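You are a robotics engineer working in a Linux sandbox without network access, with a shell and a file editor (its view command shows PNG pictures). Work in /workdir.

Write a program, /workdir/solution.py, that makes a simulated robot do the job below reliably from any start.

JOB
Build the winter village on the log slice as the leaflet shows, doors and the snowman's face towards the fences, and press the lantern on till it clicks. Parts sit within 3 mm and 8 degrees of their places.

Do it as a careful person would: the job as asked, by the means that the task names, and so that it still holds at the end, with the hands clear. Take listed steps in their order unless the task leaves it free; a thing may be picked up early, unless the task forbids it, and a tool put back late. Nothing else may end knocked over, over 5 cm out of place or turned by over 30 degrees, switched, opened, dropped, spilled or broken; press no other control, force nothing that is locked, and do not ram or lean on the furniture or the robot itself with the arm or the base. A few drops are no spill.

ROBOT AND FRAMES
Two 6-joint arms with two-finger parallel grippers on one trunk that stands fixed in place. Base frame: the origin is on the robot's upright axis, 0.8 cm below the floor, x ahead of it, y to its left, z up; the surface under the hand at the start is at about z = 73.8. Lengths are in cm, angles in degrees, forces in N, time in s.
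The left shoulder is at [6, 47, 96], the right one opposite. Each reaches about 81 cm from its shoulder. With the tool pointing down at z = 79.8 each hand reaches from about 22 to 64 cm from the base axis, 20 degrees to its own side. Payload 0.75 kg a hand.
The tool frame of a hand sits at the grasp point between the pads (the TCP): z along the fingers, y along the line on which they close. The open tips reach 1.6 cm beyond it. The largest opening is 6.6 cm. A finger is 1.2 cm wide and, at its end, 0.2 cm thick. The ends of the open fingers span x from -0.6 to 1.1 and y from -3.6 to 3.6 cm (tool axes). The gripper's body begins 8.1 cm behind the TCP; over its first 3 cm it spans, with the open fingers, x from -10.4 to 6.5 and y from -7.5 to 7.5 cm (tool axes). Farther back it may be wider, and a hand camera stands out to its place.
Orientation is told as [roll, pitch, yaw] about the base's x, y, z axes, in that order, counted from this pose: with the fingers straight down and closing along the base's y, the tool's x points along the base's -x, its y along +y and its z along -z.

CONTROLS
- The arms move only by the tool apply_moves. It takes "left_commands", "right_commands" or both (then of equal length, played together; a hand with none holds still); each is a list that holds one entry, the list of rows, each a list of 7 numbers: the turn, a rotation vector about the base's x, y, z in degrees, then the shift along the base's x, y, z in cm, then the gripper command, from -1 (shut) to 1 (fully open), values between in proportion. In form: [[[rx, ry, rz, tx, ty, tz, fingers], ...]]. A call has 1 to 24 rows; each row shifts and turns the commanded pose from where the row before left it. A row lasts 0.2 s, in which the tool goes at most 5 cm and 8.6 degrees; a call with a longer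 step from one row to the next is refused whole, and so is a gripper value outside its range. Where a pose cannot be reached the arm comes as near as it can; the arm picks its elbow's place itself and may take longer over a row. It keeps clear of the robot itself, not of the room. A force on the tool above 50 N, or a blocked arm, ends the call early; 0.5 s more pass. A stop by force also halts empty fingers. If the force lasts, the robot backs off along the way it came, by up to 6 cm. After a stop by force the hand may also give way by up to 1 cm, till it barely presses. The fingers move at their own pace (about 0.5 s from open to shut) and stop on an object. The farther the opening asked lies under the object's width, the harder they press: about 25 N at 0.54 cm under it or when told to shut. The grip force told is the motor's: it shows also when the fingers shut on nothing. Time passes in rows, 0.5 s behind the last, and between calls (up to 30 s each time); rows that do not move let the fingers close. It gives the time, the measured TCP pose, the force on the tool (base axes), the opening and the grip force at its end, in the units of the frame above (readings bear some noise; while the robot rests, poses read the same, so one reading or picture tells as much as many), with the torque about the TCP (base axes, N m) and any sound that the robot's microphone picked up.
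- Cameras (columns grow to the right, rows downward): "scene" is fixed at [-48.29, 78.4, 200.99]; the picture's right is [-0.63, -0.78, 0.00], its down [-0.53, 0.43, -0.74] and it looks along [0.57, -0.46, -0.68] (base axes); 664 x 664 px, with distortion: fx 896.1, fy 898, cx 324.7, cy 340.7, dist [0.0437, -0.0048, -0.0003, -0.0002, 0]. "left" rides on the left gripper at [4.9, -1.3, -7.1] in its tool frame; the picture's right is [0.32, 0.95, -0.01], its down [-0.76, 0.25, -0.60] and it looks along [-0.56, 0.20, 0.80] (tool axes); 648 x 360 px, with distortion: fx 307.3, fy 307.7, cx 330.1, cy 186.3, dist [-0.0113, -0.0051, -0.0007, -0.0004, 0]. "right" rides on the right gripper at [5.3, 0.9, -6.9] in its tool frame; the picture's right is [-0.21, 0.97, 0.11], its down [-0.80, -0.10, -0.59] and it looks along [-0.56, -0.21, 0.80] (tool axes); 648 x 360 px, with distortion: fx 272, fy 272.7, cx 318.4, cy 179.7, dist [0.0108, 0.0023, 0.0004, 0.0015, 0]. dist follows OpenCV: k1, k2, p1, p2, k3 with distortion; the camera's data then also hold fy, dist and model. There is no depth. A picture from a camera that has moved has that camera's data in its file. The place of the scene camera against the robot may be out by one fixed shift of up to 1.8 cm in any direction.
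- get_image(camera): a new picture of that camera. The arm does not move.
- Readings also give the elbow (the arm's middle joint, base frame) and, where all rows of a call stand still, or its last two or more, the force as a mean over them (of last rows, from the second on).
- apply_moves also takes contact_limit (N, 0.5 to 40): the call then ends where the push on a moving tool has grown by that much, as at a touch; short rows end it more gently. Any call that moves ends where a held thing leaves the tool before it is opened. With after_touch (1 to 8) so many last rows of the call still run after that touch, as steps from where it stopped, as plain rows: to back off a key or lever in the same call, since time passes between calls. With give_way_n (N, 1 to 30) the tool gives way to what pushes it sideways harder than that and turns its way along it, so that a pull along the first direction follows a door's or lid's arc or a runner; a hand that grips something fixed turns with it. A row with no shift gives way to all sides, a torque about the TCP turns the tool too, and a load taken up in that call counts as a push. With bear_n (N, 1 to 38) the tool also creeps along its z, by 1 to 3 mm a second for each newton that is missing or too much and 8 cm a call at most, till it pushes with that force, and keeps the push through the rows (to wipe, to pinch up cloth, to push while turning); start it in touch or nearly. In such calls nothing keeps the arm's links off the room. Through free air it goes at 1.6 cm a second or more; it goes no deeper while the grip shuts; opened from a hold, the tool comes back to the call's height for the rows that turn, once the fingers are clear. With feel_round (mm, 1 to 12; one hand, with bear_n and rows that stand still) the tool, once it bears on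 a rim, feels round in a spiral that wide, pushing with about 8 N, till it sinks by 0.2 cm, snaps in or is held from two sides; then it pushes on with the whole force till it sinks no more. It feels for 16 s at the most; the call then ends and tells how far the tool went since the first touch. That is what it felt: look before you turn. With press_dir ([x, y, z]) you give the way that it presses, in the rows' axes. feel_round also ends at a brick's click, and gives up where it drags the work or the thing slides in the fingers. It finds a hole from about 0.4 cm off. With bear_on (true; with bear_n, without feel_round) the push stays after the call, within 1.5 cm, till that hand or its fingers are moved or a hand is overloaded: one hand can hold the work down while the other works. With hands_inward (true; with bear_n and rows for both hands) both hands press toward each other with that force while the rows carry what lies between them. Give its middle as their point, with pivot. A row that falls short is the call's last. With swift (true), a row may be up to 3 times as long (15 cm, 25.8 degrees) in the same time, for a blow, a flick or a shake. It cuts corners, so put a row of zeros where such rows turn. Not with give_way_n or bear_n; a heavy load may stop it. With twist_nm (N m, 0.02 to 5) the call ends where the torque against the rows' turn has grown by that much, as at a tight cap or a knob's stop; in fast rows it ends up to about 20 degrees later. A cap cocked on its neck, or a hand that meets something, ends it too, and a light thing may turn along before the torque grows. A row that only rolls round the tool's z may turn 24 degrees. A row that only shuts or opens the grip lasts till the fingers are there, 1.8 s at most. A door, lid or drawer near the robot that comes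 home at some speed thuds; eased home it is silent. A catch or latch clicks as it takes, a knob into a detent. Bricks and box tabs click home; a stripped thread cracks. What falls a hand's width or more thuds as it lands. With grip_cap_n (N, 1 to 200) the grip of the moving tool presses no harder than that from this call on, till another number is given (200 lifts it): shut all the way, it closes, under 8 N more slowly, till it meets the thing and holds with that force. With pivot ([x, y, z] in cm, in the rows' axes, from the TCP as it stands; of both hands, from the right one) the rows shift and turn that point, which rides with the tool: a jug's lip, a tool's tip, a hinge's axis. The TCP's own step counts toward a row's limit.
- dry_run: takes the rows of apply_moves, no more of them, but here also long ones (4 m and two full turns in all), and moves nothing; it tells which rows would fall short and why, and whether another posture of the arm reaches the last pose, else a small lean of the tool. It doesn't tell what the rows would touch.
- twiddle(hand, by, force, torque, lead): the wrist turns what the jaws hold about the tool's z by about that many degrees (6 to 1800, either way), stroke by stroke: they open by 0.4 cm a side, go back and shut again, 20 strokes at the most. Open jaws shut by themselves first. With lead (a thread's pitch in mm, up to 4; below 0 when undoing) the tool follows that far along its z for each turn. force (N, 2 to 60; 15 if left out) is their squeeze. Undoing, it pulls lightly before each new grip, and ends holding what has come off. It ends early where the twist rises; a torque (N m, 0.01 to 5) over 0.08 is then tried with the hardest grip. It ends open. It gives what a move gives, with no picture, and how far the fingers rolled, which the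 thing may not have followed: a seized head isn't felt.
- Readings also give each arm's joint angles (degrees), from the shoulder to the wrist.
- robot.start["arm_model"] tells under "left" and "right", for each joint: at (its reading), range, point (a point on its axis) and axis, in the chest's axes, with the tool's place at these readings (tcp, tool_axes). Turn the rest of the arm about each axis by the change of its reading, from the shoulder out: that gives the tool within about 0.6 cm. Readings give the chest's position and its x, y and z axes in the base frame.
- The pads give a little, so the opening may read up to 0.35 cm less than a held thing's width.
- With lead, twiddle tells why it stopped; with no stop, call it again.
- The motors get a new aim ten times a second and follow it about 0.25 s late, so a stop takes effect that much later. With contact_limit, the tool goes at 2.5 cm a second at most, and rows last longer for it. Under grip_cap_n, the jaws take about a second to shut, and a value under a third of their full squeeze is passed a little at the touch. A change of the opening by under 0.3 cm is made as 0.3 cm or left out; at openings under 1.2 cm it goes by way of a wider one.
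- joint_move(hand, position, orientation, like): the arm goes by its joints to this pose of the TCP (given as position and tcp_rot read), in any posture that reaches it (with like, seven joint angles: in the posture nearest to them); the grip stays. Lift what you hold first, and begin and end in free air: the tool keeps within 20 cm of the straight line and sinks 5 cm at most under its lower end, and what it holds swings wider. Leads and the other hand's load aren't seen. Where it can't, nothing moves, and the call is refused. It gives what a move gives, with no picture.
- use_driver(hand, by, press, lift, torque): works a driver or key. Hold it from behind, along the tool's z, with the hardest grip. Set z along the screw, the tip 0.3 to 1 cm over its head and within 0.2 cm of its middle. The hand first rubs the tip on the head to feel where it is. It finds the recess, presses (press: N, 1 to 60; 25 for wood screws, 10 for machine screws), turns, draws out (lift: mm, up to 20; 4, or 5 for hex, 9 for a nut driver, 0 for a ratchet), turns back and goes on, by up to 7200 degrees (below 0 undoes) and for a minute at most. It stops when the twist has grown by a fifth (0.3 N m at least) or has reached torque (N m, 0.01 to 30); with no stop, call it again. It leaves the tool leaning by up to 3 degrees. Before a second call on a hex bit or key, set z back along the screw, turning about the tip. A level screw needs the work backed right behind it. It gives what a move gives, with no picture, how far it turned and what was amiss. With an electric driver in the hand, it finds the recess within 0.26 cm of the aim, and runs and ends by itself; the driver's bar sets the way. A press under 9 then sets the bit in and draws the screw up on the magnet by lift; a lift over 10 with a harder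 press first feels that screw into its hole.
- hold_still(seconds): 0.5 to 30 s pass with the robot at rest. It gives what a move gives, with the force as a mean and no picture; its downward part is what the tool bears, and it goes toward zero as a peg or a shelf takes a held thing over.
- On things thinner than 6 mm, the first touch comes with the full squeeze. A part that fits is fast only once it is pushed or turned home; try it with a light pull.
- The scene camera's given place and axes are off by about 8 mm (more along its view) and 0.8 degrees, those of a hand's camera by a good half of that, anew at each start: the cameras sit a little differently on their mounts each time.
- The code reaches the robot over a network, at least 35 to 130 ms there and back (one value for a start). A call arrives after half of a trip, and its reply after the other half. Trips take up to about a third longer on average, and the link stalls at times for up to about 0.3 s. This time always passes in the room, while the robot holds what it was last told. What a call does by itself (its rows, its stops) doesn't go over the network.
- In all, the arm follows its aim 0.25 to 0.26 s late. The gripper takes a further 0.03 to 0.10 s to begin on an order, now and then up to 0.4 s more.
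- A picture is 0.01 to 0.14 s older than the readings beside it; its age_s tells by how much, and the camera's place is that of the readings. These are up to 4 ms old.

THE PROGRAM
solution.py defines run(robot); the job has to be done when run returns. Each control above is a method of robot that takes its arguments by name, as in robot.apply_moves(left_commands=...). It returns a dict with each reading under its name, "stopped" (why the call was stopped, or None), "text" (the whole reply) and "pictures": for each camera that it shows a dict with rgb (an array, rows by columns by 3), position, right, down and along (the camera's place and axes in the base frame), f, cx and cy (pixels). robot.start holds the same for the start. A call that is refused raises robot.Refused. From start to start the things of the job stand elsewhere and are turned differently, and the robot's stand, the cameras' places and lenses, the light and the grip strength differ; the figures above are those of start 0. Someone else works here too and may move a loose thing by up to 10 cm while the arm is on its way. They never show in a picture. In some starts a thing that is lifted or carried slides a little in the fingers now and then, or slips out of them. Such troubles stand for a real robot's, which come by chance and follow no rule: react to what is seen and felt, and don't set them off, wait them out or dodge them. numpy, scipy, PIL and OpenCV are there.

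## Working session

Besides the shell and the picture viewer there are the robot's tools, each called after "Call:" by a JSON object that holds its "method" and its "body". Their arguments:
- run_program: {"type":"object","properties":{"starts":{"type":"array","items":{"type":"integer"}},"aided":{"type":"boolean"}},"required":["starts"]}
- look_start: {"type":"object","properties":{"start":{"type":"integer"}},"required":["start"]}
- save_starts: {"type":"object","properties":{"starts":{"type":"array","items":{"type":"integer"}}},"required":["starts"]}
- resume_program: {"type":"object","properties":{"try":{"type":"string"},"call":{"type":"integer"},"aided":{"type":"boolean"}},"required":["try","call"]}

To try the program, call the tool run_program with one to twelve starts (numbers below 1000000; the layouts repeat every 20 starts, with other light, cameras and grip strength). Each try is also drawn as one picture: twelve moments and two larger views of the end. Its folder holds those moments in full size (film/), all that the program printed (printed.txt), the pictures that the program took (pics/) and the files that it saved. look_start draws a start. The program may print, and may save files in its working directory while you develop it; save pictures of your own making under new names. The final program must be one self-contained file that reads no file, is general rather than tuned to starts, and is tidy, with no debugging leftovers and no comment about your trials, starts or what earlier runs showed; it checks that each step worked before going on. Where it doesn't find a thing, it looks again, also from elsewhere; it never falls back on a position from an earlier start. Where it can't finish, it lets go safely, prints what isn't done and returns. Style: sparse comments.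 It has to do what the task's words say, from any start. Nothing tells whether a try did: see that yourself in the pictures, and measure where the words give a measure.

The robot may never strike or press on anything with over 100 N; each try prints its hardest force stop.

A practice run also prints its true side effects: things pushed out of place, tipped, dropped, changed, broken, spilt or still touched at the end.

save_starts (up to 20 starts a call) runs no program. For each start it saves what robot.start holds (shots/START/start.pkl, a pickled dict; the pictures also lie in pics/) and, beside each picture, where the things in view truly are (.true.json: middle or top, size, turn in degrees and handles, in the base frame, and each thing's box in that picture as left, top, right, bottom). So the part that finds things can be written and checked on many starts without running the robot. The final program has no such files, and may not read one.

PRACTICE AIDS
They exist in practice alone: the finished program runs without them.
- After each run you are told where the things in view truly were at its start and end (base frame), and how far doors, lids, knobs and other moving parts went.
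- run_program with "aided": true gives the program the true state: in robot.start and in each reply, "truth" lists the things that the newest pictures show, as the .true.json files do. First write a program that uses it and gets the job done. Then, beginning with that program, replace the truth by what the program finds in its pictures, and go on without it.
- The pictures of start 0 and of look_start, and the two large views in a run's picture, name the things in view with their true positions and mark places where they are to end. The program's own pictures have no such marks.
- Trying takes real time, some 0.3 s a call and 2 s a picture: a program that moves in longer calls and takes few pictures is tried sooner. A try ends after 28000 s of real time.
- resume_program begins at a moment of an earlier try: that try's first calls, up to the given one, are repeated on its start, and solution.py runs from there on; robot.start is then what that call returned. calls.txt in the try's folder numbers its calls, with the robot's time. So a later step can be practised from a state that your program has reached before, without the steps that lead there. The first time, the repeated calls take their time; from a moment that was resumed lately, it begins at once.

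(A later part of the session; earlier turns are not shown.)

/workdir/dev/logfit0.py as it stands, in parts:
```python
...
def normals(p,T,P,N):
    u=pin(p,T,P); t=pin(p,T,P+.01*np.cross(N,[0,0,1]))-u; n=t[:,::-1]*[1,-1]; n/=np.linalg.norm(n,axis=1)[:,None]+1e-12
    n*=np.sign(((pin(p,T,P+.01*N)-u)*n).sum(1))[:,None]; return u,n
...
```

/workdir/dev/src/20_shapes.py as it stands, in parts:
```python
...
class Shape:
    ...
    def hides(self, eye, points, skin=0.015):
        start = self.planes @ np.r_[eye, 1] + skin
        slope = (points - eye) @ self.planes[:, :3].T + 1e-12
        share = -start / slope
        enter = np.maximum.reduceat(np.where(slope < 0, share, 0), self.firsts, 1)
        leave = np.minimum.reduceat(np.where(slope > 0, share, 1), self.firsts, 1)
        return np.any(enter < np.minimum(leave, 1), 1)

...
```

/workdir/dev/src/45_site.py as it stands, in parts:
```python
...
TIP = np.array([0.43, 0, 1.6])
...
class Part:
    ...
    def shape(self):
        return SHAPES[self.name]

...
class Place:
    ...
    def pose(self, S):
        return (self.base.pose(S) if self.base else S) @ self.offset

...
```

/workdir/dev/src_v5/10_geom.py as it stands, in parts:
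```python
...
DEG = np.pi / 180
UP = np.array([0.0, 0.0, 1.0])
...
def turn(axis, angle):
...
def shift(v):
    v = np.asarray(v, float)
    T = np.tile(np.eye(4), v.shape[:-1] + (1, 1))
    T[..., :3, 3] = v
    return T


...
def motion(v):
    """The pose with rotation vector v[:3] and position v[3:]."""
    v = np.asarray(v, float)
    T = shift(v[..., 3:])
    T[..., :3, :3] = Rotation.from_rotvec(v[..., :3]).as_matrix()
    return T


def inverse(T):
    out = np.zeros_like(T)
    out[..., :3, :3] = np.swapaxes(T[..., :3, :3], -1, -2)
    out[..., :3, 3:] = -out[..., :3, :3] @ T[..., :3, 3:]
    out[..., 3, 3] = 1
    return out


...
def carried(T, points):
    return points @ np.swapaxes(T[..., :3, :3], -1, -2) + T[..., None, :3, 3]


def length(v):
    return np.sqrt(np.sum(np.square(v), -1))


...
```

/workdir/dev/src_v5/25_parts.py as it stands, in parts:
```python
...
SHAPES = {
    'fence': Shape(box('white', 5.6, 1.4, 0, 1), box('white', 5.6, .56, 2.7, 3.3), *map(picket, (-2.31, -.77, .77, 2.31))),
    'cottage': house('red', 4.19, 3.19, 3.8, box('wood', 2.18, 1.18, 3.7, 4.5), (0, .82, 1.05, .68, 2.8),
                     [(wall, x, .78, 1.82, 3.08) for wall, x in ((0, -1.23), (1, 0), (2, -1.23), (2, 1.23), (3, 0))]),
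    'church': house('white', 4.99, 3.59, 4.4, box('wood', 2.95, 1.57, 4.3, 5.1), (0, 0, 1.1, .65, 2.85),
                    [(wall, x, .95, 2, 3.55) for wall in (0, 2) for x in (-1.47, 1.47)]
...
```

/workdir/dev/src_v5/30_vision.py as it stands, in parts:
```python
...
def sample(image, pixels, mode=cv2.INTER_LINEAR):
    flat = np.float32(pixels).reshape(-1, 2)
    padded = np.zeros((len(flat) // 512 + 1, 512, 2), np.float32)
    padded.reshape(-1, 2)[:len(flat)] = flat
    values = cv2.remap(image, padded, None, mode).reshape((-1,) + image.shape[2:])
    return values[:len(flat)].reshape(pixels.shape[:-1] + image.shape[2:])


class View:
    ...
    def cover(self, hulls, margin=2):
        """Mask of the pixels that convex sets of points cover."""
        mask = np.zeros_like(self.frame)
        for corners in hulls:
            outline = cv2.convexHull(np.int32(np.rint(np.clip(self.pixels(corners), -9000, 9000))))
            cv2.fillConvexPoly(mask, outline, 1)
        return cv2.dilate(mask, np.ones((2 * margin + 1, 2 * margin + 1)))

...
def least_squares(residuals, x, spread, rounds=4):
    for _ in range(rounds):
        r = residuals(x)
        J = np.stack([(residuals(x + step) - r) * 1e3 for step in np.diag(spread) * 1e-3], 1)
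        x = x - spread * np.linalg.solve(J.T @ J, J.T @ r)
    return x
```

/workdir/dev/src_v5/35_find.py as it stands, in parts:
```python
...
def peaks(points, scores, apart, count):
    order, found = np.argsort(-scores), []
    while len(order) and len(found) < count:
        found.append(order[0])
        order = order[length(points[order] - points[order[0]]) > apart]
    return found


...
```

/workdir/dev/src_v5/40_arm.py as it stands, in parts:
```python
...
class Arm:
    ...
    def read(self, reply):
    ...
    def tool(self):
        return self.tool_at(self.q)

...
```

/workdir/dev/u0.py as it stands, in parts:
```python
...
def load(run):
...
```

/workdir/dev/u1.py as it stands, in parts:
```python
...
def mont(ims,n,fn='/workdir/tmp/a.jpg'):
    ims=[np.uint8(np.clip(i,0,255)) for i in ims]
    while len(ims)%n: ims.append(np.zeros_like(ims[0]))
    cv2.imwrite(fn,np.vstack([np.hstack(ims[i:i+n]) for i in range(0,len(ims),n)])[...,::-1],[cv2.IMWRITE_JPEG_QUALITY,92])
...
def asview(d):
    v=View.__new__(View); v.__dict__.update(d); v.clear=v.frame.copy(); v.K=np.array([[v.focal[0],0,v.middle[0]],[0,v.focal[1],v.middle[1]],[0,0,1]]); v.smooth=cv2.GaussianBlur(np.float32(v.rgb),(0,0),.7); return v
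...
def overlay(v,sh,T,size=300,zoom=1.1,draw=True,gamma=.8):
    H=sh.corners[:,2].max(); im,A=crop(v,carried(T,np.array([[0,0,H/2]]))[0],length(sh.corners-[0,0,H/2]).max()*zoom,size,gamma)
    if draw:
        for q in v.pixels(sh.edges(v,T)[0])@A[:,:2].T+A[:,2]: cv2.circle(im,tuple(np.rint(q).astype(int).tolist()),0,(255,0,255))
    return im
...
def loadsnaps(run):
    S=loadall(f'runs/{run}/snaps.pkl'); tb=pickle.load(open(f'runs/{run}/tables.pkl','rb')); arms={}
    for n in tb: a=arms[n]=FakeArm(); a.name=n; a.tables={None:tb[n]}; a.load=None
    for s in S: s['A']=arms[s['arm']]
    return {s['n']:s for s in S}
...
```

```bash
cd /workdir; export OMP_NUM_THREADS=1; cat > dev/treeholds.py <<'E'
exec(open('dev/u1.py').read())
out=[]
for f in sorted(glob.glob('runs/01[4-9]*/snaps.pkl')):
    run=f.split('/')[1]
    try: S=loadsnaps(run)
    except Exception as e: print(run,e); continue
    keys=sorted(S); cur=None
    for i,n in enumerate(keys):
        s=S[n]
        if s['load'] is not None and s['parts'][s['load']][0] in('fir','spruce') and 'fit_hold' in s['where']:
            if cur is None:
                cur=[S[keys[i-1]]]; out.append((run,s['parts'][s['load']][0],cur))
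            cur.append(s)
        else: cur=None
    for s in S.values(): s.pop('A'); s.pop('truth',None)
pickle.dump(out,open('tmp/treeholds.pkl','wb')); print(len(out),sum(len(o[2]) for o in out))
E
time python3 dev/treeholds.py; ls -la tmp/treeholds.pkl; sed -n 140,356p dev/src/45_site.py
```

```text
125 891
-rw-r--r-- 1 agent agent 1043639126 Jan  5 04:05 tmp/treeholds.pkl
    def __init__(self, name, offset, base=None, side=0):
        self.name, self.offset, self.base, self.side, self.part = name, shift(offset), base, side, None

    def pose(self, S):
        return (self.base.pose(S) if self.base else S) @ self.offset

    def seat(self, S):
        """Like pose, but right over the part below as it stands."""
        T = self.pose(S)
        if self.base:
            T[:2, 3] = (self.base.part.pose @ self.offset)[:2, 3]
        return T


def leaflet():
    """The places in the leaflet's order."""
    tower, church, cottage, *fences = ([x, y, RECESS] for x, y, _, _ in RECESSES)
    *trees, post, body = ([x, y, RECESS] for x, y, _ in BORES)
    cottage, church, tower = Place('cottage', cottage), Place('church', church, side=-1), Place('tower', tower, side=1)
    body, post = Place('snowman body', body), Place('lamp post', post)
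    head = Place('snowman head', 4 * UP, body)
    return [*(Place('fence', spot) for spot in fences), cottage, church, tower,
            Place('brown roof', 3.8 * UP, cottage), Place('blue roof', 4.4 * UP, church, side=-1), Place('spire', 8.5 * UP, tower),
            body, head, Place('hat', 2.48 * UP, head), post, Place('lantern', 5.82 * UP, post),
            *(Place(name, spot) for name, spot in zip(['fir', 'fir', 'spruce', 'spruce'], trees))]


class Site:
    """The arms and what is known of the things on the table."""

    def __init__(self, robot):
        self.robot = robot
        self.arms = [Arm(robot, name) for name in ('left', 'right')]
        self.places, self.parts, self.busy = leaflet(), [], None
        self.slice = self.mat = self.home = self.post_hole = None

    @property
    def clicked(self):
        return any(arm.clicked for arm in self.arms)

    def ground(self):
        long, wide = MAT_HALF
        return [grid([0, 100], [-80, 80], [self.slice[2, 3] + TABLE]),
                carried(self.mat, grid([-long, long], [-wide, wide], [0])),
                carried(self.slice, SLICE_POINTS * [1.045, 1.055, 1])]

    def relief(self, *without):
        """All that a hand must stay clear of; the leaflet rises behind the mat."""
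        long, wide = MAT_HALF
        hulls = self.ground() + [grid([0, 18], [-80, 80], [87])] + [arm.shoulder + grid([-7, 7], [-8, 8], [2]) for arm in self.arms]
        hulls += [carried(self.mat, grid([-80, 80], [wide + behind, 90], [1.7 * behind - 2])) for behind in range(2, 18)]
        if len(self.parts) < len(self.places):
            hulls.append(carried(self.mat, grid([-long - 6, long + 6], [-wide - 6, wide], [9.5])))
        return Relief(hulls + [tier for part in self.parts if part not in without for tier in part.tiers()])

    def focused(self, views, part):
        """The views without the things that stand before a part, and without what is under ground.

        Bristles have an outline only in a coarse picture, so each view of a tree is split in two.
        """
        floor, found = Relief(self.ground()).height(part.middle[None])[0] - 0.15, []
        for view in views:
            eye = view.pose[:3, 3]
            view = view.without([hull for other in self.parts if other is not part for hull in other.hulls()
                                 if length(hull.mean(0) - eye) < length(part.middle - eye)])
            view.floor = floor
            if part.kind.bristly:
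                found.append(view.coarsened(np.clip(0.11 * view.focal[0] / length(part.middle - eye), 1, 6)))
                view = view.without([carried(part.pose, part.shape.solids[1].corners * [1.1, 1.1, 1])])
            found.append(view)
        return found

    def loose(self):
        return [part for part in self.parts if all(part is not place.part for place in self.places)]

    def bears(self, part):
        """Whether a part is over the slice."""
        return length(carried(inverse(self.slice), part.middle[None])[0, :2] / [16.5, 12]) < 1

    def move_slice(self, S):
        for part in self.parts:
            if self.bears(part) and all(part is not arm.load for arm in self.arms):
                part.pose = S @ inverse(self.slice) @ part.pose
        self.slice = S

    def track_slice(self, views):
        """Follows small shifts of the slice. Gives the share of its edges that are met."""
        if not views:
            return 0
        views = [view.without([hull for part in self.parts for hull in part.hulls()]) for view in views]
        level = shift([*self.slice[:2, 3], self.mat[2, 3] - MAT]) @ turn(2, heading(self.slice))
        S, _, met = max((fit_slice(views, level, firmness(.1, 1, .2, .06), reaches)
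                         for reaches in ([4, 3, 2, 2], [12, 8, 5, 3, 2, 2])), key=lambda found: found[2])
        note('   slice %.2f' % met, change(self.slice, S) / ([DEG] * 3 + [.1] * 3))
        if met >= SLICE_SEEN:
            self.move_slice(S)
        return met

    def travel(self, arm, goal):
        """Goes up, across and down to goal. The other arm makes way first."""
        if self.busy not in (None, arm):
            self.park(self.busy)
        self.busy = arm
        relief, points = self.relief(arm.load), hand_points(max(arm.width, arm.opening))
        if arm.load:
            points = np.r_[points, carried(arm.hold, arm.load.shape.skin[:150])]
        for _ in range(3):
            arm.unlock()
            start = arm.tool
            for level in min(start[2, 3], goal[2, 3]) + np.arange(0, 30):
                a, b = (raised(T, max(level - T[2, 3], 0)) for T in (start, goal))
                across = arm.sweep(a, b)
                if relief.gap(carried(arm.tool_at(across), points), 2.4).min() > 1.5:
                    break
            if arm.follow(np.r_[arm.line(start, a), across, arm.line(b, goal)]) or arm.load and not arm.still_holds():
                return
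            arm.go(raised(arm.tool, 4))
        raise Unfinished(f'the {arm.name} arm is held up')

    def park(self, arm):
        self.travel(arm, tool_pose(arm.shoulder + [24, 3 * np.sign(arm.shoulder[1]), 8], 0, 0))
        self.busy = None

    def viewpoint(self, arm, target, distance, yaw, lean):
        """The free pose nearest to the wish from which the camera has target beside the fingers."""
        wish = [distance, arm.bearing(target) + yaw * DEG * np.sign(arm.shoulder[1]), lean * DEG]
        options = wish + grid(np.arange(-4, 17, 2), np.arange(-60, 61, 15) * DEG, np.arange(-30, 46, 5) * DEG)
        poses = tool_pose(np.zeros(3), options[:, 1], options[:, 2])
        ahead = carried(arm.mount(), options[:, :1] * unit(np.array([0, -0.3, 1])))
        poses[:, :3, 3] = target - carried(poses, ahead[:, None])[:, 0]
        poses = poses[np.argsort(length((options - wish) / [4, 25 * DEG, 10 * DEG]) + arm.tightness(poses))]
        poses = poses[arm.reaches(poses) & (poses[:, 0, 3] > 21)]
        poses = poses[self.relief().gap(carried(poses, hand_points(WIDEST)), 2.4) > 2]
        return poses[0] if len(poses) else None

    def look_at(self, arm, target, *wish):
        pose = self.viewpoint(arm, target, *wish)
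        if pose is None:
            return None
        arm.opening = WIDEST
        self.travel(arm, pose)
        return arm.look()


# ---------------------------------------------------------------- calibration

def find_work(site):
    """Finds the slice and the mat roughly. If no camera shows the slice well, the arms make way in turn."""
    pictures = site.robot.start['pictures']
    for arm in [None] + site.arms[::-1]:
        if arm:
            site.park(arm)
            pictures = {name: site.robot.get_image(camera=name)['pictures'][name] for name in pictures}
        views = {name: View(picture) for name, picture in pictures.items()}
        S, _, met = max((fit_slice([view], search_slice(view, 76.8), firmness(1, 10, 3, .5), [5, 3, 2, 2])
                         for view in views.values()), key=lambda found: found[2])
        site.slice = shift(S[:3, 3]) @ turn(2, heading(S))
        site.mat = find_mat([views['scene']], site.slice)
        if met >= SLICE_SEEN:
            return
    raise Unfinished('the log slice was not found')


def fit_mount(arm):
    """Finds where the camera sits on the hand from how it sees the fingers."""
    views = []
    for opening in (4, WIDEST):
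        arm.set_fingers(opening)
        view = arm.look()
        view.pose, view.clear = arm.given_mount, view.frame
        views.append(view)
    fits = [fit(views, finger_edges, shift(-ahead * arm.given_mount[:3, 2]), firmness(1, 1, .8, .8),
                [30, 20, 10, 6, 4, 2, 2], np.eye(4), PALENESS) for ahead in (-1, 0, 1, 1.8)]
    arm.fitted_mount = inverse(max(fits, key=lambda found: found[2])[0]) @ arm.given_mount


def solve_errors(site, sights):
    """The arms' errors and the slice's pose that agree best with all sightings of the slice."""
    spread = np.r_[ERROR_SPREAD, ERROR_SPREAD, 1e-4, 1e-4, .1, 3, 3, 3]

    def residuals(x):
        out = [x / spread]
        for arm, errors in zip(site.arms, x[:-6].reshape(2, -1)):
            if sights[arm]:
                q, seen, weight = map(np.array, zip(*sights[arm]))
                miss = change(nudged(site.slice, x[-6:]), arm.tool_at(q, errors) @ arm.mount(errors) @ seen)
                out.append((weight @ miss[..., None]).ravel())
        return np.concatenate(out)

    x = least_squares(residuals, np.r_[site.arms[0].errors, site.arms[1].errors, np.zeros(6)], spread, 3)
    site.arms[0].errors, site.arms[1].errors = x[:-6].reshape(2, -1)
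    S = nudged(site.slice, x[-6:] * [0, 0, 1, 1, 1, 1])
    site.slice, site.mat = S, S @ inverse(site.slice) @ site.mat


def calibrate(site):
    wishes = [(30, 0, 0), (28, 45, -10), (24, 100, 0), (26, 140, -10), (24, 40, 30),
              (24, 0, 35), (24, -45, 20), (26, -100, -5), (22, -20, -15)]
    sights = {arm: [] for arm in site.arms}
    site.park(site.arms[1])
    for arm in site.arms:
        site.travel(arm, site.viewpoint(arm, site.slice[:3, 3], *wishes[0]))
        fit_mount(arm)
        for count, wish in enumerate(2 * wishes):
            if count >= len(wishes) and len(sights[arm]) >= 5:
                break
            view = site.look_at(arm, site.slice[:3, 3], *wish)
            if view is None:
                continue
            S, information, met = find_slice(view, site.slice)
            if met > 0.55:
                weight = np.linalg.inv(np.linalg.inv(information) + np.linalg.inv(firmness(.08, .08, .04, .04)))
                sights[arm].append((view.q, inverse(view.pose) @ S, np.linalg.cholesky(weight).T))
                solve_errors(site, sights)
        note(arm.name, len(sights[arm]), arm.errors[:6] / DEG, site.slice[:3, 3], heading(site.slice) / DEG)
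        if len(sights[arm]) < 4:
            raise Unfinished('the log slice was not seen well enough')
real	0m6.527s
user	0m1.691s
sys	0m4.287s
```

```bash
cd /workdir; export OMP_NUM_THREADS=1; cat > dev/t_flow.py <<'E'
exec(open('dev/u1.py').read())
HALF,REACH=8,45
def follow_crown(shape, before, hold, view):
    crown = carried(before.tool @ hold, shape.solids[1].corners)
    inner = cv2.erode(before.cover([crown], 0) & before.clear, np.ones((2*HALF-3,)*2))
    eye = carried(inverse(before.tool @ hold), before.pose[None, :3, 3])[0]
    points = shape.skin[~shape.hides(eye, shape.skin)]
    pixels = before.pixels(carried(before.tool @ hold, points))
    ok = sample(inner, pixels, cv2.INTER_NEAREST) > 0
    points, pixels = points[ok], pixels[ok]
    chosen = peaks(pixels, np.zeros(len(pixels)), 80, 7) if PK else peaks(pixels, np.zeros(len(pixels)), 7, 80)
    points, pixels = points[chosen], pixels[chosen]
    old, new = (np.sqrt(v.smooth.mean(2)) for v in (before, view))
    old, new = (g - cv2.GaussianBlur(g, (0, 0), 4) for g in (old, new))
    moved=[]; sc=[]
    for pixel in pixels.tolist():
        likeness = cv2.matchTemplate(cv2.getRectSubPix(new, (2*(HALF+REACH)+1,)*2, pixel), cv2.getRectSubPix(old, (2*HALF+1,)*2, pixel), cv2.TM_CCOEFF_NORMED)
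        _,s,_,at=cv2.minMaxLoc(likeness)
        moved.append(np.add(pixel, at) - REACH); sc.append(s)
    moved=np.array(moved)
    found, _, _, agree = cv2.solvePnPRansac(points, moved, view.K, None, iterationsCount=1500, reprojectionError=2.5, flags=cv2.SOLVEPNP_AP3P)
    if not found: return None,0,len(points),0,0
    agree=agree[:,0]
    spread = np.array([6*DEG, 10*DEG, 5*DEG, .3, .3, .3])
    def hold_for(x): return shift(TIP - UP) @ motion(x) @ shift(UP - TIP) @ hold
    def residuals(x):
        return np.r_[x / spread, (view.pixels(carried(view.tool @ hold_for(x), points[agree])) - moved[agree]).ravel()/1.5]
    x = least_squares(residuals, np.zeros(6), spread)
    return x,len(agree),len(points),np.median(np.array(sc)[agree]),np.mean(length(moved-pixels)[agree])
import inspect; print(inspect.getsource(peaks) if 0 else '')
PK=int(sys.argv[1]) if len(sys.argv)>1 else 0
if __name__=='__main__':
  D=pickle.load(open('tmp/treeholds.pkl','rb')); G=[]; t=time.time(); N=[]
  for run,name,seq in D:
    V=[asview(s['view']) for s in seq]
    for v,s in zip(V,seq): v.clear=s['view']['clear']
    hold=seq[1]['hold']
    for i in range(1,len(seq)):
        x,k,m,sc,d=follow_crown(SHAPES[name],V[i-1],hold,V[i]); N.append((k,m))
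        if x is None or k<15: print(run,seq[i]['n'],name,i,'FEW',k,m); continue
        u=x/([DEG]*3+[.1]*3)
        if i==1: G.append(u)
        if i>1 and d>.7: hold=shift(TIP - UP) @ motion(x) @ shift(UP - TIP) @ hold
        if max(abs(u[:3]))>3 or i>1 and length(u[3:])>1.2: print(run,seq[i]['n'],name,i,len(seq)-1,k,m,'%.2f %.1f'%(sc,d),np.round(u,1),V[i].width)
  print(np.mean(G,0),np.std(G,0),time.time()-t,np.percentile(N,[0,5,50,100],axis=0))
E
grep -n -A12 "def peaks" dev/src/*.py
```

```text
dev/src/35_find.py:122:def peaks(points, scores, apart, count):
dev/src/35_find.py-123-    order, found = np.argsort(-scores), []
dev/src/35_find.py-124-    while len(order) and len(found) < count:
dev/src/35_find.py-125-        found.append(order[0])
dev/src/35_find.py-126-        order = order[length(points[order] - points[order[0]]) > apart]
dev/src/35_find.py-127-    return found
dev/src/35_find.py-128-
dev/src/35_find.py-129-
dev/src/35_find.py-130-def judge(views, shape, T):
dev/src/35_find.py-131-    return max(likeness(views, shape, T), 0) ** 0.5 * outline_score(views, shape, T)
dev/src/35_find.py-132-
dev/src/35_find.py-133-
dev/src/35_find.py-134-def candidates(views, shape, spots, attitudes, count=4):
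```

```bash
cd /workdir; export OMP_NUM_THREADS=1; python3 dev/t_flow.py
```

```text
014_start28 691 spruce 5 11 38 59 0.75 5.6 [0.3 3.8 0.1 0.  0.  0. ] 2.45
014_start28 707 spruce 11 11 24 59 0.72 5.2 [ 0.2 -3.7 -0.4 -0.1  0.  -0. ] 2.45
014_start38 546 fir 5 5 44 80 0.67 3.7 [ 0.4 -5.4 -0.   0.9 -0.  -0.2] 2.92
015_start41 583 fir 5 8 47 72 0.68 10.0 [ 1.7  6.4 -0.9  0.6 -0.5 -0.8] 3.38
015_start46 709 spruce 2 FEW 13 37
015_start49 637 fir 5 8 69 77 0.84 8.3 [ 1.8  3.6 -0.9  0.3  0.1 -0.8] 3.43
015_start51 651 spruce 5 5 38 38 0.85 4.5 [-0.3 -3.6  0.1 -0.1  0.   0. ] 2.52
015_start54 811 fir 5 8 45 80 0.73 14.5 [ 1.   8.6 -1.   1.  -0.3 -0.8] 3.38
015_start59 543 fir 2 5 72 80 0.76 6.5 [-2.8 -0.2 -1.7  0.9 -0.2 -0.9] 3.38
015_start59 551 fir 5 5 66 80 0.80 11.6 [-1.3  4.6 -1.6  0.9 -0.2 -2.1] 3.28
015_start59 598 spruce 2 5 38 45 0.70 5.3 [-0.1  1.9  2.2  0.3  0.2 -1.2] 2.38
015_start59 608 spruce 5 5 43 43 0.86 2.3 [-0.3 -4.   1.  -0.7  0.2 -2. ] 2.34
015_start59 656 spruce 2 FEW 13 39
015_start59 658 spruce 3 FEW 5 38
015_start59 660 spruce 4 15 25 37 0.68 31.6 [  1.3  -7.8   2.5  -1.1  -0.5 -12.6] 2.23
015_start59 664 spruce 5 15 19 48 0.60 41.4 [ -1.7  -0.    6.1  -1.6  -2.5 -10. ] 2.16
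015_start59 825 spruce 5 5 34 35 0.80 4.8 [ 0.7 -5.3  0.3 -0.4  0.2 -0.2] 2.45
018_start101 613 fir 5 5 41 80 0.70 16.0 [ 0.1  7.2 -0.1  0.2 -0.2 -1. ] 3.4
018_start101 663 fir 11 11 31 71 0.64 10.4 [-2.3 -4.3  2.9  0.5 -0.3 -1. ] 3.56
018_start101 721 spruce 5 11 35 48 0.71 7.4 [ 2.9  2.8 -0.6  0.1 -0.  -1.3] 2.48
018_start106 564 fir 2 5 57 80 0.72 6.2 [-0.5  4.3 -0.1  0.4  0.  -0.4] 3.38
018_start106 628 spruce 5 29 37 68 0.73 13.2 [ 2.9  5.5 -0.8 -0.3 -0.3 -1.7] 2.43
018_start106 670 spruce 21 29 46 67 0.76 5.4 [-0.3  3.1  0.1 -0.1  0.1 -0.5] 2.39
018_start106 693 spruce 29 29 39 66 0.72 9.9 [-0.7  6.4  0.5 -0.2  0.3 -1. ] 2.39
018_start109 713 fir 5 5 17 62 0.65 24.5 [-5.7  1.8 -1.3  0.4 -0.7 -1.1] 3.42
018_start109 836 fir 5 5 49 76 0.70 4.9 [-0.5  3.9 -1.   0.3  0.3 -0.1] 3.5
019_start113 874 fir 5 FEW 6 59
019_start113 883 fir 8 FEW 9 59
019_start115 831 fir 1 5 58 80 0.73 6.6 [ 1.4 -6.8  1.9 -0.1  0.4 -1.3] 3.45
019_start115 837 fir 4 5 54 73 0.74 7.4 [ 2.1  3.6  1.5  0.7 -0.2 -1.4] 3.39
019_start115 842 fir 5 FEW 6 73
[-0.    0.12 -0.07  0.1   0.12 -0.49] [0.57 0.84 0.62 0.88 0.98 0.86] 19.371338844299316 [[ 5. 24.]
 [30. 35.]
 [59. 67.]
 [80. 80.]]
```

```bash
cd /workdir; export OMP_NUM_THREADS=1; cat > dev/q19.py <<'E'
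import re,glob,sys,numpy as np
np.set_printoptions(precision=1,suppress=True,linewidth=200)
arr=lambda s:[np.array(x.split(),float) for x in re.findall(r'\[([-\d\. e+]+)\]',s)]
A=[]
for f in sorted(sum([glob.glob(f'runs/{p}*/notes.txt') for p in sys.argv[1:]],[])):
    for l in open(f):
        if 'PLAN' in l: name=l.split('PLAN')[1].split(' cost')[0]
        if 'at mouth' in l: a=arr(l); A.append([a[0],a[1],0,f[5:18],l.split()[0],name])
        if 'RESULT' in l and not l.strip().endswith('9'): A[-1][2]=1
lat=np.array([np.hypot(*a[1][:2]) for a in A]); z=np.array([a[1][2] for a in A]); ok=np.array([a[2] for a in A])
for lo,hi in ((0,.7),(.7,1.3),(1.3,2),(2,3),(3,99)): m=(lat>=lo)&(lat<hi); print('lat',lo,hi,m.sum(),ok[m].mean())
for lo,hi in ((-99,0),(0,1),(1,2),(2,4),(4,6),(6,8),(8,99)): m=(z>=lo)&(z<hi); print('z',lo,hi,m.sum(),ok[m].mean())
for a,l in zip(A,lat):
    if l>3: print(a)
E
python3 dev/q19.py 016 017 018 019; dev/nt 015_start46 700 716 slice
```

```text
lat 0 0.7 334 0.7694610778443114
lat 0.7 1.3 520 0.7442307692307693
lat 1.3 2 139 0.7410071942446043
lat 2 3 51 0.6078431372549019
lat 3 99 9 0.8888888888888888
z -99 0 22 0.6363636363636364
z 0 1 36 0.5
z 1 2 102 0.7352941176470589
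z 2 4 436 0.7752293577981652
z 4 6 413 0.7578692493946732
z 6 8 38 0.6578947368421053
z 8 99 6 0.5
[array([ 1. , -0.8,  2.7]), array([-1.7,  2.6,  1.9]), 1, '016_start60/n', '418', ' snowman body right']
[array([-1. ,  2.5,  9. ]), array([-2.8,  1.4,  6.7]), 1, '016_start61/n', '1334', ' lantern right']
[array([-0.7, -1.8,  3.5]), array([1. , 3.2, 3.5]), 1, '016_start65/n', '300', ' tower left']
[array([ 1.6, -1.6,  3.6]), array([-3.1,  0.1,  3.9]), 1, '016_start65/n', '503', ' snowman head right']
[array([ 1.6, -1.7,  1.8]), array([-1.1,  3.3,  8. ]), 1, '016_start70/n', '448', ' snowman body right']
[array([ 0.8, -0.6,  9.1]), array([ 3.2,  0.9, 10.2]), 1, '016_start74/n', '777', ' spruce left']
[array([-0. , -1.5,  4.2]), array([-2.6,  2.5,  6.1]), 0, '018_start102/', '146', ' fence right']
[array([2.9, 1.8, 6.8]), array([3. , 0.8, 5.7]), 1, '018_start109/', '709', ' fir left']
[array([ 1.1, -7.1, -0.6]), array([ 5. , -5.1, -0.2]), 1, '019_start115/', '838', ' fir right']
 701 track spruce met 0.69 judge 1.40 [-0.02 0.12 0.01 -0.54 -0.56 -0.16]
 703 gripped 2.50 miss [-0.17 -0.42 -2.54] [ 0.52 -0.07 0.6 ]
 706 hold met 0.73 slid 0.82 w 2.50 [-0.12 -0.55 0.4 0.13 0.11 -0.16] [-0.55 -4.45 0.42 -0.58 0.03 -0.22]
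 709 hold met 0.77 slid 0.80 w 2.50 [-0.36 -2.97 0.7 0.12 0.29 0.07] [-0.29 -1.85 0.3 -0.36 0. -0.59]
 711 hold met 0.73 slid 0.75 w 2.50 [-0.3 -3.04 0.44 0.03 0.18 0.14] [-0.18 -2.02 0.54 -0.21 -0.03 -0.99]
 713 hold met 0.74 slid 0.74 w 2.50 [-0.45 -2.55 0.58 0.23 0.21 0.15] [-0.23 -1.83 0.21 -0.3 -0.01 -0.59]
 713 at mouth [-0.55 0.52 1.5 ] [-0.55 0.52 1.5 ] way [-0.75 0.66] [0.62 0.55 0.26]
 715 slid in [-0.07 0.99 -1.61] [ 10.4 -24.4 5.2]
 716 pushed [-1.43 1.54 -0.53] [-13.5 25.2 4.5]
```

```bash
cd /workdir; export OMP_NUM_THREADS=1; cat > tmp/x.py <<'E'
exec(open('dev/u1.py').read())
D=pickle.load(open('tmp/treeholds.pkl','rb')); ims=[]
for run,name,seq in D:
    for s in seq:
        if (run[4:],s['n']) in [('start46',706),('start46',709),('start59',653),('start59',654),('start59',656),('start59',658),('start59',660),('start109',708),('start109',713)]:
            v=asview(s['view']); im=np.ascontiguousarray(overlay(v,SHAPES[name],v.tool@seq[1]['hold'],300,1.2,gamma=.6)); cv2.putText(im,str(s['n']),(3,14),0,.5,(255,255,0)); ims.append(im)
mont(ims,4)
E
python3 tmp/x.py
```

```text
(no output)
```

View /workdir/tmp/a.jpg

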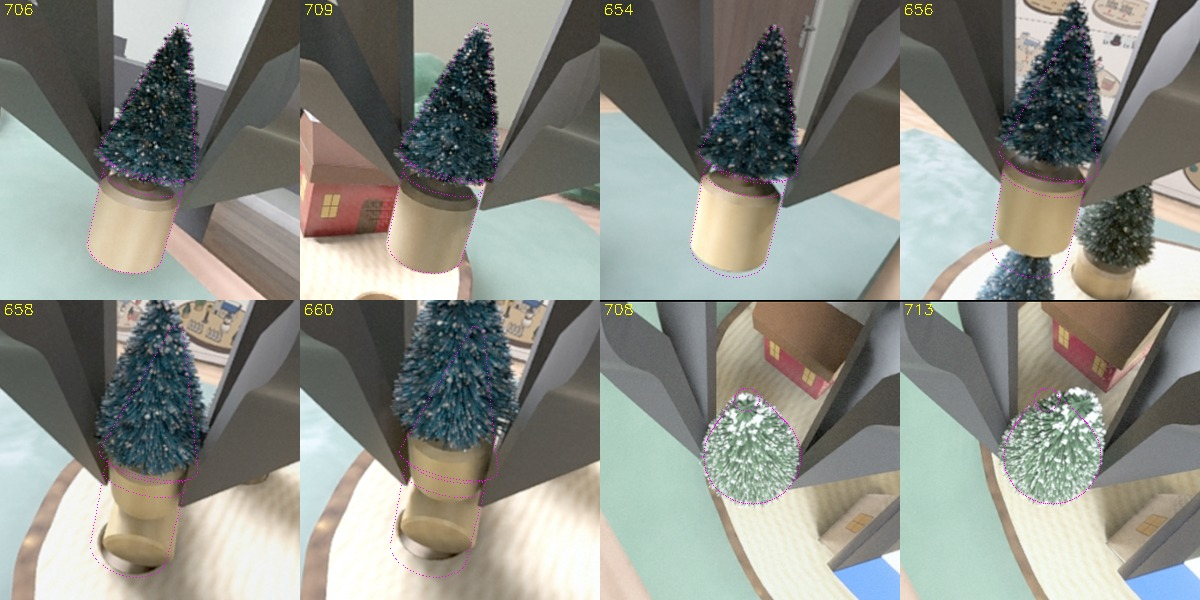

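```bash
cd /workdir; export OMP_NUM_THREADS=1; cat > dev/t_flow.py <<'E'
exec(open('dev/u1.py').read())
HALF,REACH=8,30
def swung(v):
    return shift(TIP - UP) @ motion(v) @ shift(UP - TIP)
def follow_crown(shape, before, hold, view):
    T = before.tool @ hold
    inner = cv2.erode(before.cover([carried(T, shape.solids[1].corners)], 0) & before.clear, np.ones((13, 13)))
    pixels = before.pixels(carried(T, shape.skin))
    usable = (sample(inner, pixels) > 0) & ~shape.hides((inverse(T) @ before.pose)[:3, 3], shape.skin) & (abs(shape.normals[:, 2]) < 0.9)
    chosen = np.flatnonzero(usable)[peaks(pixels[usable], np.zeros(usable.sum()), 7, 70)]
    points, around = shape.skin[chosen], np.cross(shape.normals[chosen], UP)
    facets = points[:, None] + 0.1 * np.stack([0 * around, around, np.cross(around, shape.normals[chosen])], 1)
    old, new = (grey - cv2.GaussianBlur(grey, (0, 0), 4) for grey in np.sqrt([before.smooth.mean(2), view.smooth.mean(2)]))
    best = (0,)
    for guess in [np.zeros(6)] + [[*ANG * DEG * turn(2, a)[:2, 0], 0, 0, 0, 0] for a in np.arange(8) * np.pi / 4]:
        found = []
        for a, b in zip(before.pixels(carried(T, facets)), view.pixels(carried(view.tool @ swung(guess) @ hold, facets))):
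            patch = cv2.warpAffine(old, cv2.getAffineTransform(np.float32(a), np.float32(b - b[0] + HALF)), (2 * HALF + 1,) * 2)
            window = cv2.getRectSubPix(new, (2 * (HALF + REACH) + 1,) * 2, b[0].tolist())
            found.append(b[0] + cv2.minMaxLoc(cv2.matchTemplate(window, patch, cv2.TM_CCOEFF_NORMED))[3] - REACH)
        found = np.array(found)
        agree = cv2.solvePnPRansac(points, found, view.K, None, iterationsCount=1500, reprojectionError=2.5, flags=cv2.SOLVEPNP_AP3P)[3]
        if agree is not None and len(agree) > best[0]:
            best = (len(agree), points[agree[:, 0]], found[agree[:, 0]])
        if best[0] > len(points) / 2: break
    if not best[0]: return None,0,len(points)
    spread = np.array([8*DEG, 10*DEG, 5*DEG, .3, .3, .3])
    def residuals(x):
        return np.r_[x / spread, (view.pixels(carried(view.tool @ swung(x) @ hold, best[1])) - best[2]).ravel()/1.5]
    return least_squares(residuals, np.zeros(6), spread),best[0],len(points)
ANG=float(sys.argv[1])
if __name__=='__main__':
  D=pickle.load(open('tmp/treeholds.pkl','rb')); G=[]; t=time.time(); N=[]; ims=[]; Z=[]
  for run,name,seq in D:
    V=[asview(s['view']) for s in seq]
    for v,s in zip(V,seq): v.clear=s['view']['clear']
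    hold=seq[1]['hold']
    for i in range(1,len(seq)):
        x,k,m=follow_crown(SHAPES[name],V[i-1],hold,V[i]); N.append((k,m))
        if x is None or k<10: print(run,seq[i]['n'],name,i,'FEW',k,m); continue
        u=x/([DEG]*3+[.1]*3)
        if i==1: G.append(u)
        if i in(2,3): Z.append(u)
        hold=swung(x*([1]*3+[i>1]*3)) @ hold
        if max(abs(u[:3]))>5.2 or k<m*.4:
            print(run,seq[i]['n'],name,i,len(seq)-1,k,m,np.round(u,1),V[i].width)
            im=np.ascontiguousarray(overlay(V[i],SHAPES[name],V[i].tool@hold,260,1.2,gamma=.6)); cv2.putText(im,str(seq[i]['n']),(3,14),0,.5,(255,255,0)); ims.append(im)
  print(np.mean(G,0),np.std(G,0),np.percentile(np.abs(Z),90,axis=0),time.time()-t,np.percentile(N,[0,5,50,100],axis=0)); mont(ims,5)
E
python3 dev/t_flow.py 12
```

```text
014_start38 546 fir 5 5 46 70 [ 0.8 -5.8  0.3  1.   0.  -0.5] 2.92
015_start41 583 fir 5 8 53 70 [ 1.4  6.3 -1.7  0.5 -0.3 -0.7] 3.38
015_start54 811 fir 5 8 43 70 [ 1.5  8.6  0.2  0.8 -0.6 -0.5] 3.38
015_start59 658 spruce 3 FEW 7 41
015_start59 660 spruce 4 15 13 41 [ 0.1 -1.7  0.9 -1.6  0.2 -9.8] 2.23
015_start59 664 spruce 5 15 12 46 [-6.7  0.1  1.5 -3.   0.5 -8.9] 2.16
018_start101 613 fir 5 5 43 70 [-0.2  6.9 -0.5  0.2  0.  -1. ] 3.4
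018_start106 693 spruce 29 29 42 66 [-0.6  6.3  0.6 -0.4  0.3 -0.9] 2.39
018_start109 713 fir 5 5 31 60 [-6.1  2.5 -1.5 -0.2 -0.2  0.3] 3.42
019_start113 874 fir 5 FEW 7 56
019_start113 883 fir 8 8 10 56 [ 3.2  1.5  4.2 -0.1 -8.   1.2] 3.33
019_start115 831 fir 1 5 52 70 [ 1.2 -6.6  1.7 -0.1  0.5 -1.3] 3.45
019_start115 842 fir 5 FEW 8 70
[ 0.01  0.12 -0.06  0.1   0.12 -0.5 ] [0.56 0.83 0.65 0.88 0.99 0.87] [0.29 0.35 0.38 0.11 0.13 0.15] 24.676976442337036 [[ 7. 21.]
 [31. 36.]
 [59. 66.]
 [70. 70.]]
```

View /workdir/tmp/a.jpg

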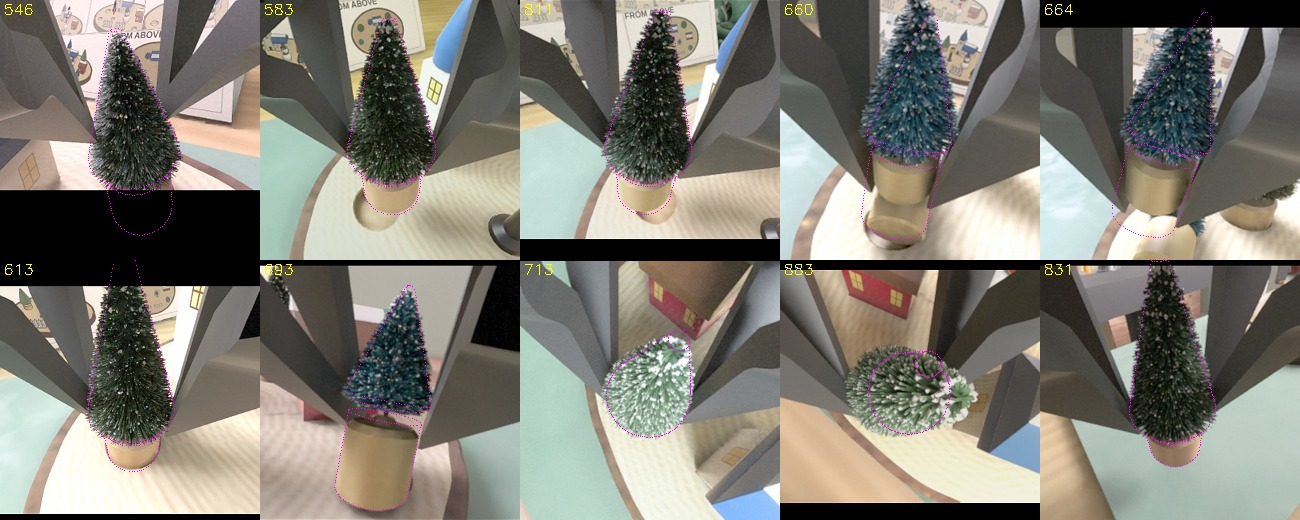

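```bash
cd /workdir; export OMP_NUM_THREADS=1; cp -r dev/src dev/src_v6; cat dev/src/35_find.py | sed -n 95,160p; sed -n 60,240p dev/src/50_survey.py; cat dev/t_plan2.py | head -40
```

```text
    return np.clip((rise - 2 * run - 6) / 25, 0, 1) * sample(view.clear, pixels)


def outline_score(views, shape, T):
    """Share of the outline along which the pictures have an edge that runs the same way."""
    present, seen = 0, 10
    for view in views:
        pixels, across = across_edges(view, *shape.edges(view, T, creases=False))
        present += edge_presence(view, pixels, 1.5 * across).sum()
        seen += np.count_nonzero(sample(view.clear, pixels))
    return present / seen


def slide_to_edges(views, shape, T, span):
    """The pose within span cm of T, on the same level, whose outline meets the most edges."""
    steps = np.linspace(-span, span, 9)
    moves = nudged(T, grid([0], [0], steps[::2] / 4, steps, steps, [0])) @ inverse(T)
    scores = np.zeros(len(moves))
    for view in views:
        points, tangents, outward = shape.edges(view, T, creases=False)
        every = len(points) // 40 + 1
        across = across_edges(view, points[::every], tangents[::every], outward[::every])[1]
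        across *= max(1.5, span / 5 * view.focal[0] / length(view.pose[:3, 3] - T[:3, 3]))
        scores += edge_presence(view, view.pixels(carried(moves, points[::every])), across).sum(1)
    return moves[np.argmax(scores)] @ T


def peaks(points, scores, apart, count):
    order, found = np.argsort(-scores), []
    while len(order) and len(found) < count:
        found.append(order[0])
        order = order[length(points[order] - points[order[0]]) > apart]
    return found


def judge(views, shape, T):
    return max(likeness(views, shape, T), 0) ** 0.5 * outline_score(views, shape, T)


def candidates(views, shape, spots, attitudes, count=4):
    """The likeliest poses of a shape that rests on one of the spots, each with its score."""
    body = carried(attitudes[0], shape.corners)
    column = np.linspace(.15, .7, 5)[:, None] * body[:, 2].max() * UP
    ring = column + (length(body[:, :2]).max() + 1) * turn(2, np.arange(5) * 144 * DEG)[:, :3, 0]
    outside = probes(shape)[1][-5:]
    rough = paint_votes(views, spots[:, None] + np.r_[column, ring], np.r_[-outside, outside])
    leads = []
    for spot in spots[peaks(spots, rough, 2, 4 * count)]:
        chosen = best_views(views, spot + column[2], 8)
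        if chosen:
            for step in (0.9, 0.5, 0.25):
                around = spot + step * grid([-1, 0, 1], [-1, 0, 1], [0])
                scores = likeness(chosen, shape, shift(around)[:, None] @ attitudes)
                spot = around[scores.max(1).argmax()]
            leads.append((spot, scores.max(0), chosen))
    found = []
    for index in peaks(np.array([lead[0] for lead in leads]), np.array([lead[1].max() for lead in leads]), 1, count):
        spot, scores, chosen = leads[index]
        poses = [slide_to_edges(chosen, shape, shift(spot) @ attitudes[best], 0.8) for best in np.argsort(-scores)[:4]]
        T = max(poses, key=lambda T: outline_score(chosen, shape, T))
        T = fit(chosen, shape.edges, T, firmness(.3, 10, .3, .08), [4, 3, 2])[0]
        found.append((judge(chosen, shape, T), T))
    return found

def face_front(site, part, views):
    """Turns a part's pose to where its door or nose is seen. False if that is not clear."""
    if not part.kind.mark:
        return True
    first, last, aside, colours = part.kind.mark
    points = np.linspace(first, last, 5) + np.array([0, -aside, aside])[:, None, None] * [1, 0, 0]
    turns = turn(2, np.arange(0, 360, 3) * DEG) if part.kind.round else part.kind.turns
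    totals, counts = np.full(len(turns), 0.4), np.full(len(turns), 2.0)
    for view in site.focused(views, part):
        eye = carried(inverse(part.pose), view.pose[None, :3, 3])[0]
        pixels = view.pixels(carried(part.pose @ turns[:, None], points))
        marks = carried(turns, points[0]).reshape(-1, 3)
        seen = sample(view.clear, pixels).all(1) & (length(pixels[:, 1] - pixels[:, 2]) > 6)
        seen &= ~part.shape.hides(eye, marks + 0.4 * unit(eye - marks)).reshape(seen.shape)
        seen &= part.kind.round | (unit(eye @ turns[:, :3, :3] - first)[:, 1:2] < -0.2)
        tone = np.log(sample(view.smooth, pixels) + 15) @ colours
        totals += np.sum(np.clip(tone[:, 0] - tone[:, 1:].max(1), -0.1, 0.7) * seen, 1)
        counts += seen.sum(1)
    scores = totals / counts
    best = turns[scores.argmax()]
    away = wrap(heading(turns) - heading(best))
    near = abs(away) < 40 * DEG
    lead = scores.max() - scores[~near].max()
    note('   front', part.name, 'lead', lead, scores.max(), heading(best) / DEG)
    if lead > 0.15 or scores.max() > scores[0] + 0.1:
        part.pose = part.pose @ best @ turn(2, np.average(away, weights=near * np.maximum(scores - scores.max() / 2, 1e-9)))
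    return lead > 0.15


def likeliest(site, name, views, spots, lying):
    """The best pose of a part on one of the spots, and its score against a sure one."""
    others = [hull for part in site.parts for hull in part.hulls()]
    views = [view.without(others) for view in views] if lying else views
    spots = spots[Relief(others).height(spots, 0.6) == 0]
    spots[:, 2] = Relief(site.ground()).height(spots)
    found = []
    for attitudes in rests(name)[:None if lying else 1]:
        found += candidates(views, SHAPES[name], spots, attitudes)
    if name == 'lamp post':
        found += candidates(views, SHAPES[name], spots + RECESS * UP, rests(name)[0])
    found = [(score, T) for score, T in found if not any(map(Part(name, T).overlaps, site.parts))]
    score, T = max(found, key=lambda candidate: candidate[0], default=(0, None))
    return T, score / KINDS[name].sure


def sureness(part, views, T, met):
    """How sure a fit is, by its colours and its edges; false ones stay below 1."""
    return 0.4 * judge(views, part.shape, T) / part.kind.sure + (met - 0.25) / 0.36


def tumbled(views, part, count=24):
    """Poses near a part's own, in any attitude, at which the colours fit best."""
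    random, middle = np.random.default_rng(0), shift(part.shape.middle)
    poses = np.tile(part.pose @ middle, (count, 1, 1))
    for spread in (1, 0.4, 0.25, 0.15):
        trials = nudged(np.repeat(poses, 80, 0), random.normal(size=(count * 80, 6)) * spread).reshape(count, 80, 4, 4)
        poses = trials[np.arange(count), likeness(views, part.shape, trials @ inverse(middle)).argmax(1)]
    return poses @ inverse(middle)


def refit(site, part, views):
    """Fits a part that may be tilted, sunk in or propped up. Gives how sure that is."""
    views = site.focused(views, part)
    scatter = np.random.default_rng(0).normal(size=(12, 6)) * [.2, .2, .2, .4, .4, .4]
    starts = nudged(part.pose @ shift(part.shape.middle), scatter) @ shift(-part.shape.middle)
    level = fit(views, part.shape.edges, part.pose, firmness(.3, 10, .3, .1), [3, 2, 2])
    ground = Relief(site.ground())
    fits = [fit(views, part.shape.edges, start, firmness(10, 10, .4, .4), [8, 5, 3, 2, 2])
            for start in [part.pose, *starts, *tumbled(views, part)]]
    free = max([level] + [found for found in fits if ground.gap(carried(found[0], part.shape.skin), 0) > RECESS - 0.3],
               key=lambda found: found[2])
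    part.pose, _, met = free if free[2] > level[2] + 0.07 else level
    note('   refit', level[2], free[2], change(level[0], free[0]) / ([DEG] * 3 + [.1] * 3), judge(views, part.shape, part.pose) / part.kind.sure)
    return sureness(part, views, part.pose, met)


ALL_ROUND = [(17, -110, 5), (17, -40, 20), (20, 0, -15), (17, 40, 20), (17, 115, 5)]


def search_near(site, guess, span):
    """Looks closely round where a part is thought to be. Gives how sure the find is, and its pose."""
    middle = np.r_[guess.middle[:2], min(guess.middle[2], site.slice[2, 3] + 4)]
    views = look_around(site, middle, [(distance + span / 2, yaw, lean) for distance, yaw, lean in ALL_ROUND])
    if not views:
        return 0, None
    steps = np.arange(-span, span, 0.7)
    T, score = likeliest(site, guess.name, views, middle + grid(steps, steps, [0]), True)
    note('  search', guess.name, span, score, T is not None and (T[:3, 3], T[2, 2]))
    options = [Part(guess.name, pose) for pose in (T, guess.pose) if pose is not None]
    scores = [refit(site, option, views) for option in options]
    sure, found = max(scores), options[np.argmax(scores)]
    plain = face_front(site, found, views) and sure > 1.5 and length(found.middle - middle) < 8 and found.pose[2, 2] > 0.99
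    return search_near(site, found, 4) if span > 4 and sure > 0.5 and not plain else (sure, found.pose)


def mat_spots(site):
    return carried(site.mat, grid(np.arange(-48, 48, .7), np.arange(-24, 20, .7), [0]))


def search_mat(site, name, views=None):
    """Looks closely, one by one, at the likeliest spots for a part on or beside the mat."""
    views, spots = views or look_over_mat(site), mat_spots(site)
    for _ in range(3):
        T, score = likeliest(site, name, views, spots, True)
        note('  found', name, score, T is not None and T[:3, 3])
        if T is not None:
            guess = Part(name, T)
            spots = spots[length(spots[:, :2] - guess.middle[:2]) > 3]
            yield search_near(site, guess, 4)


def locate(site, part, first_finds):
    """Takes the first sure find of a part, or else the best one after a new look at the whole mat."""
    best = (0.7, None)
    for found in itertools.chain(first_finds, search_mat(site, part.name)):
        note('  sure', found[0])
        best = max(best, found, key=lambda option: option[0])
        if best[0] > 1.4:
            break
    if best[1] is None:
        raise Unfinished(f'the {part.name} cannot be found')
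    part.pose = best[1]
    site.parts.append(part)


def survey(site):
    """Finds all parts: first those that are plain to see, so that they are not taken for the others."""
    for _ in range(2):
        views, guess = look_over_mat(site), site.mat
        site.home, site.mat = site.slice, find_mat(views[::2], site.slice)
        note('  mat', change(guess, site.mat) / ([DEG] * 3 + [1] * 3))
        if length(change(guess, site.mat) * [0, 0, 30, 1, 1, 0]) < 5:
            break
    colour_code(site, views)
    for arm in site.arms:
        arm.tables[None] = paint_table([view for view in views if view.arm is arm])
    doubtful = []
    for name in sorted((place.name for place in site.places), key=list(KINDS).index):
        T, score = likeliest(site, name, views, mat_spots(site), False)
        note('  seen', name, score, T is not None and T[:3, 3])
        part = Part(name, T)
        if score > 1:
            site.parts.append(part)
        if score <= 1 or not face_front(site, part, best_views(views, part.middle, 12)):
            doubtful.append(part)
    for part in doubtful:
        site.parts = [other for other in site.parts if other is not part]
        locate(site, part, search_mat(site, part.name, views))
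    site.post_hole = next(part.hulls()[0] for part in site.parts if part.name == 'lamp post')


def track(site, part, views, prior, spans=(0.4,), least=0.6):
    """Fits a part near its known pose. False if it is not there."""
    views = site.focused(views, part)
    if not views:
        return False
    starts = [part.pose] + [slide_to_edges(views, part.shape, part.pose, span) for span in spans]
    if part.kind.round:
        starts = [shift((start - part.pose)[:3, 3]) @ part.pose for start in starts]
    fits = [fit(views, part.shape.edges, start, prior, [5, 3, 2, 2]) for start in starts]
    T, _, met = max(fits, key=lambda found: found[2] + 0.04 * (found is fits[0]))
    there = sureness(part, views, T, met) > least - 0.3 * part.faint
    note('   track', part.name, 'met %.2f judge %.2f' % (met, judge(views, part.shape, T) / part.kind.sure), change(part.pose, T) / ([DEG] * 3 + [.1] * 3))
    if there:
        part.pose = T
    return there


def find_again(site, part):
    """Looks for a part that was missed, in ever wider circles. A weak find counts for more right where it should be."""
    def unmoved(pose):
        return pose is not None and length(Part(part.name, pose).middle - expected) < 0.3

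    expected = part.middle
    site.parts.remove(part)
    sure, pose = search_near(site, part, 16)
    locate(site, part, [(sure * (1 + unmoved(pose)), pose)])
    part.faint = unmoved(part.pose)
__name__='x'; exec(open('dev/t_plan.py').read())
for n in KINDS: c=own_costs(n)[0]; print(n,[ (int(round(LEANS[np.isfinite(r)].min()/DEG)),int(round(LEANS[np.isfinite(r)].max()/DEG)),int(np.isinf(r).sum())) for r in c if np.isfinite(r).any()],end='; ')
for s in (7,9):
    site=mksite(s); part=[p for p in site.parts if p.name=='cottage'][0]; rl=site.relief(part); print('\n',site.arms[0].shoulder,part.pose[:3,3],heading(part.pose)/DEG)
    for a in site.arms:
        for r in (rl,Relief(site.ground())):
            c=grasp_costs(a,r,'cottage',part.pose); print(a.name,c.min(),LEANS[np.isfinite(c).any((0,1))]/DEG,end=' ')
        print('place',entry_costs(a,rl,site.places[2],site.slice).min())
    print(carried(inverse(site.slice),free_spots(site,rl,part,site.places[2])).T)
```

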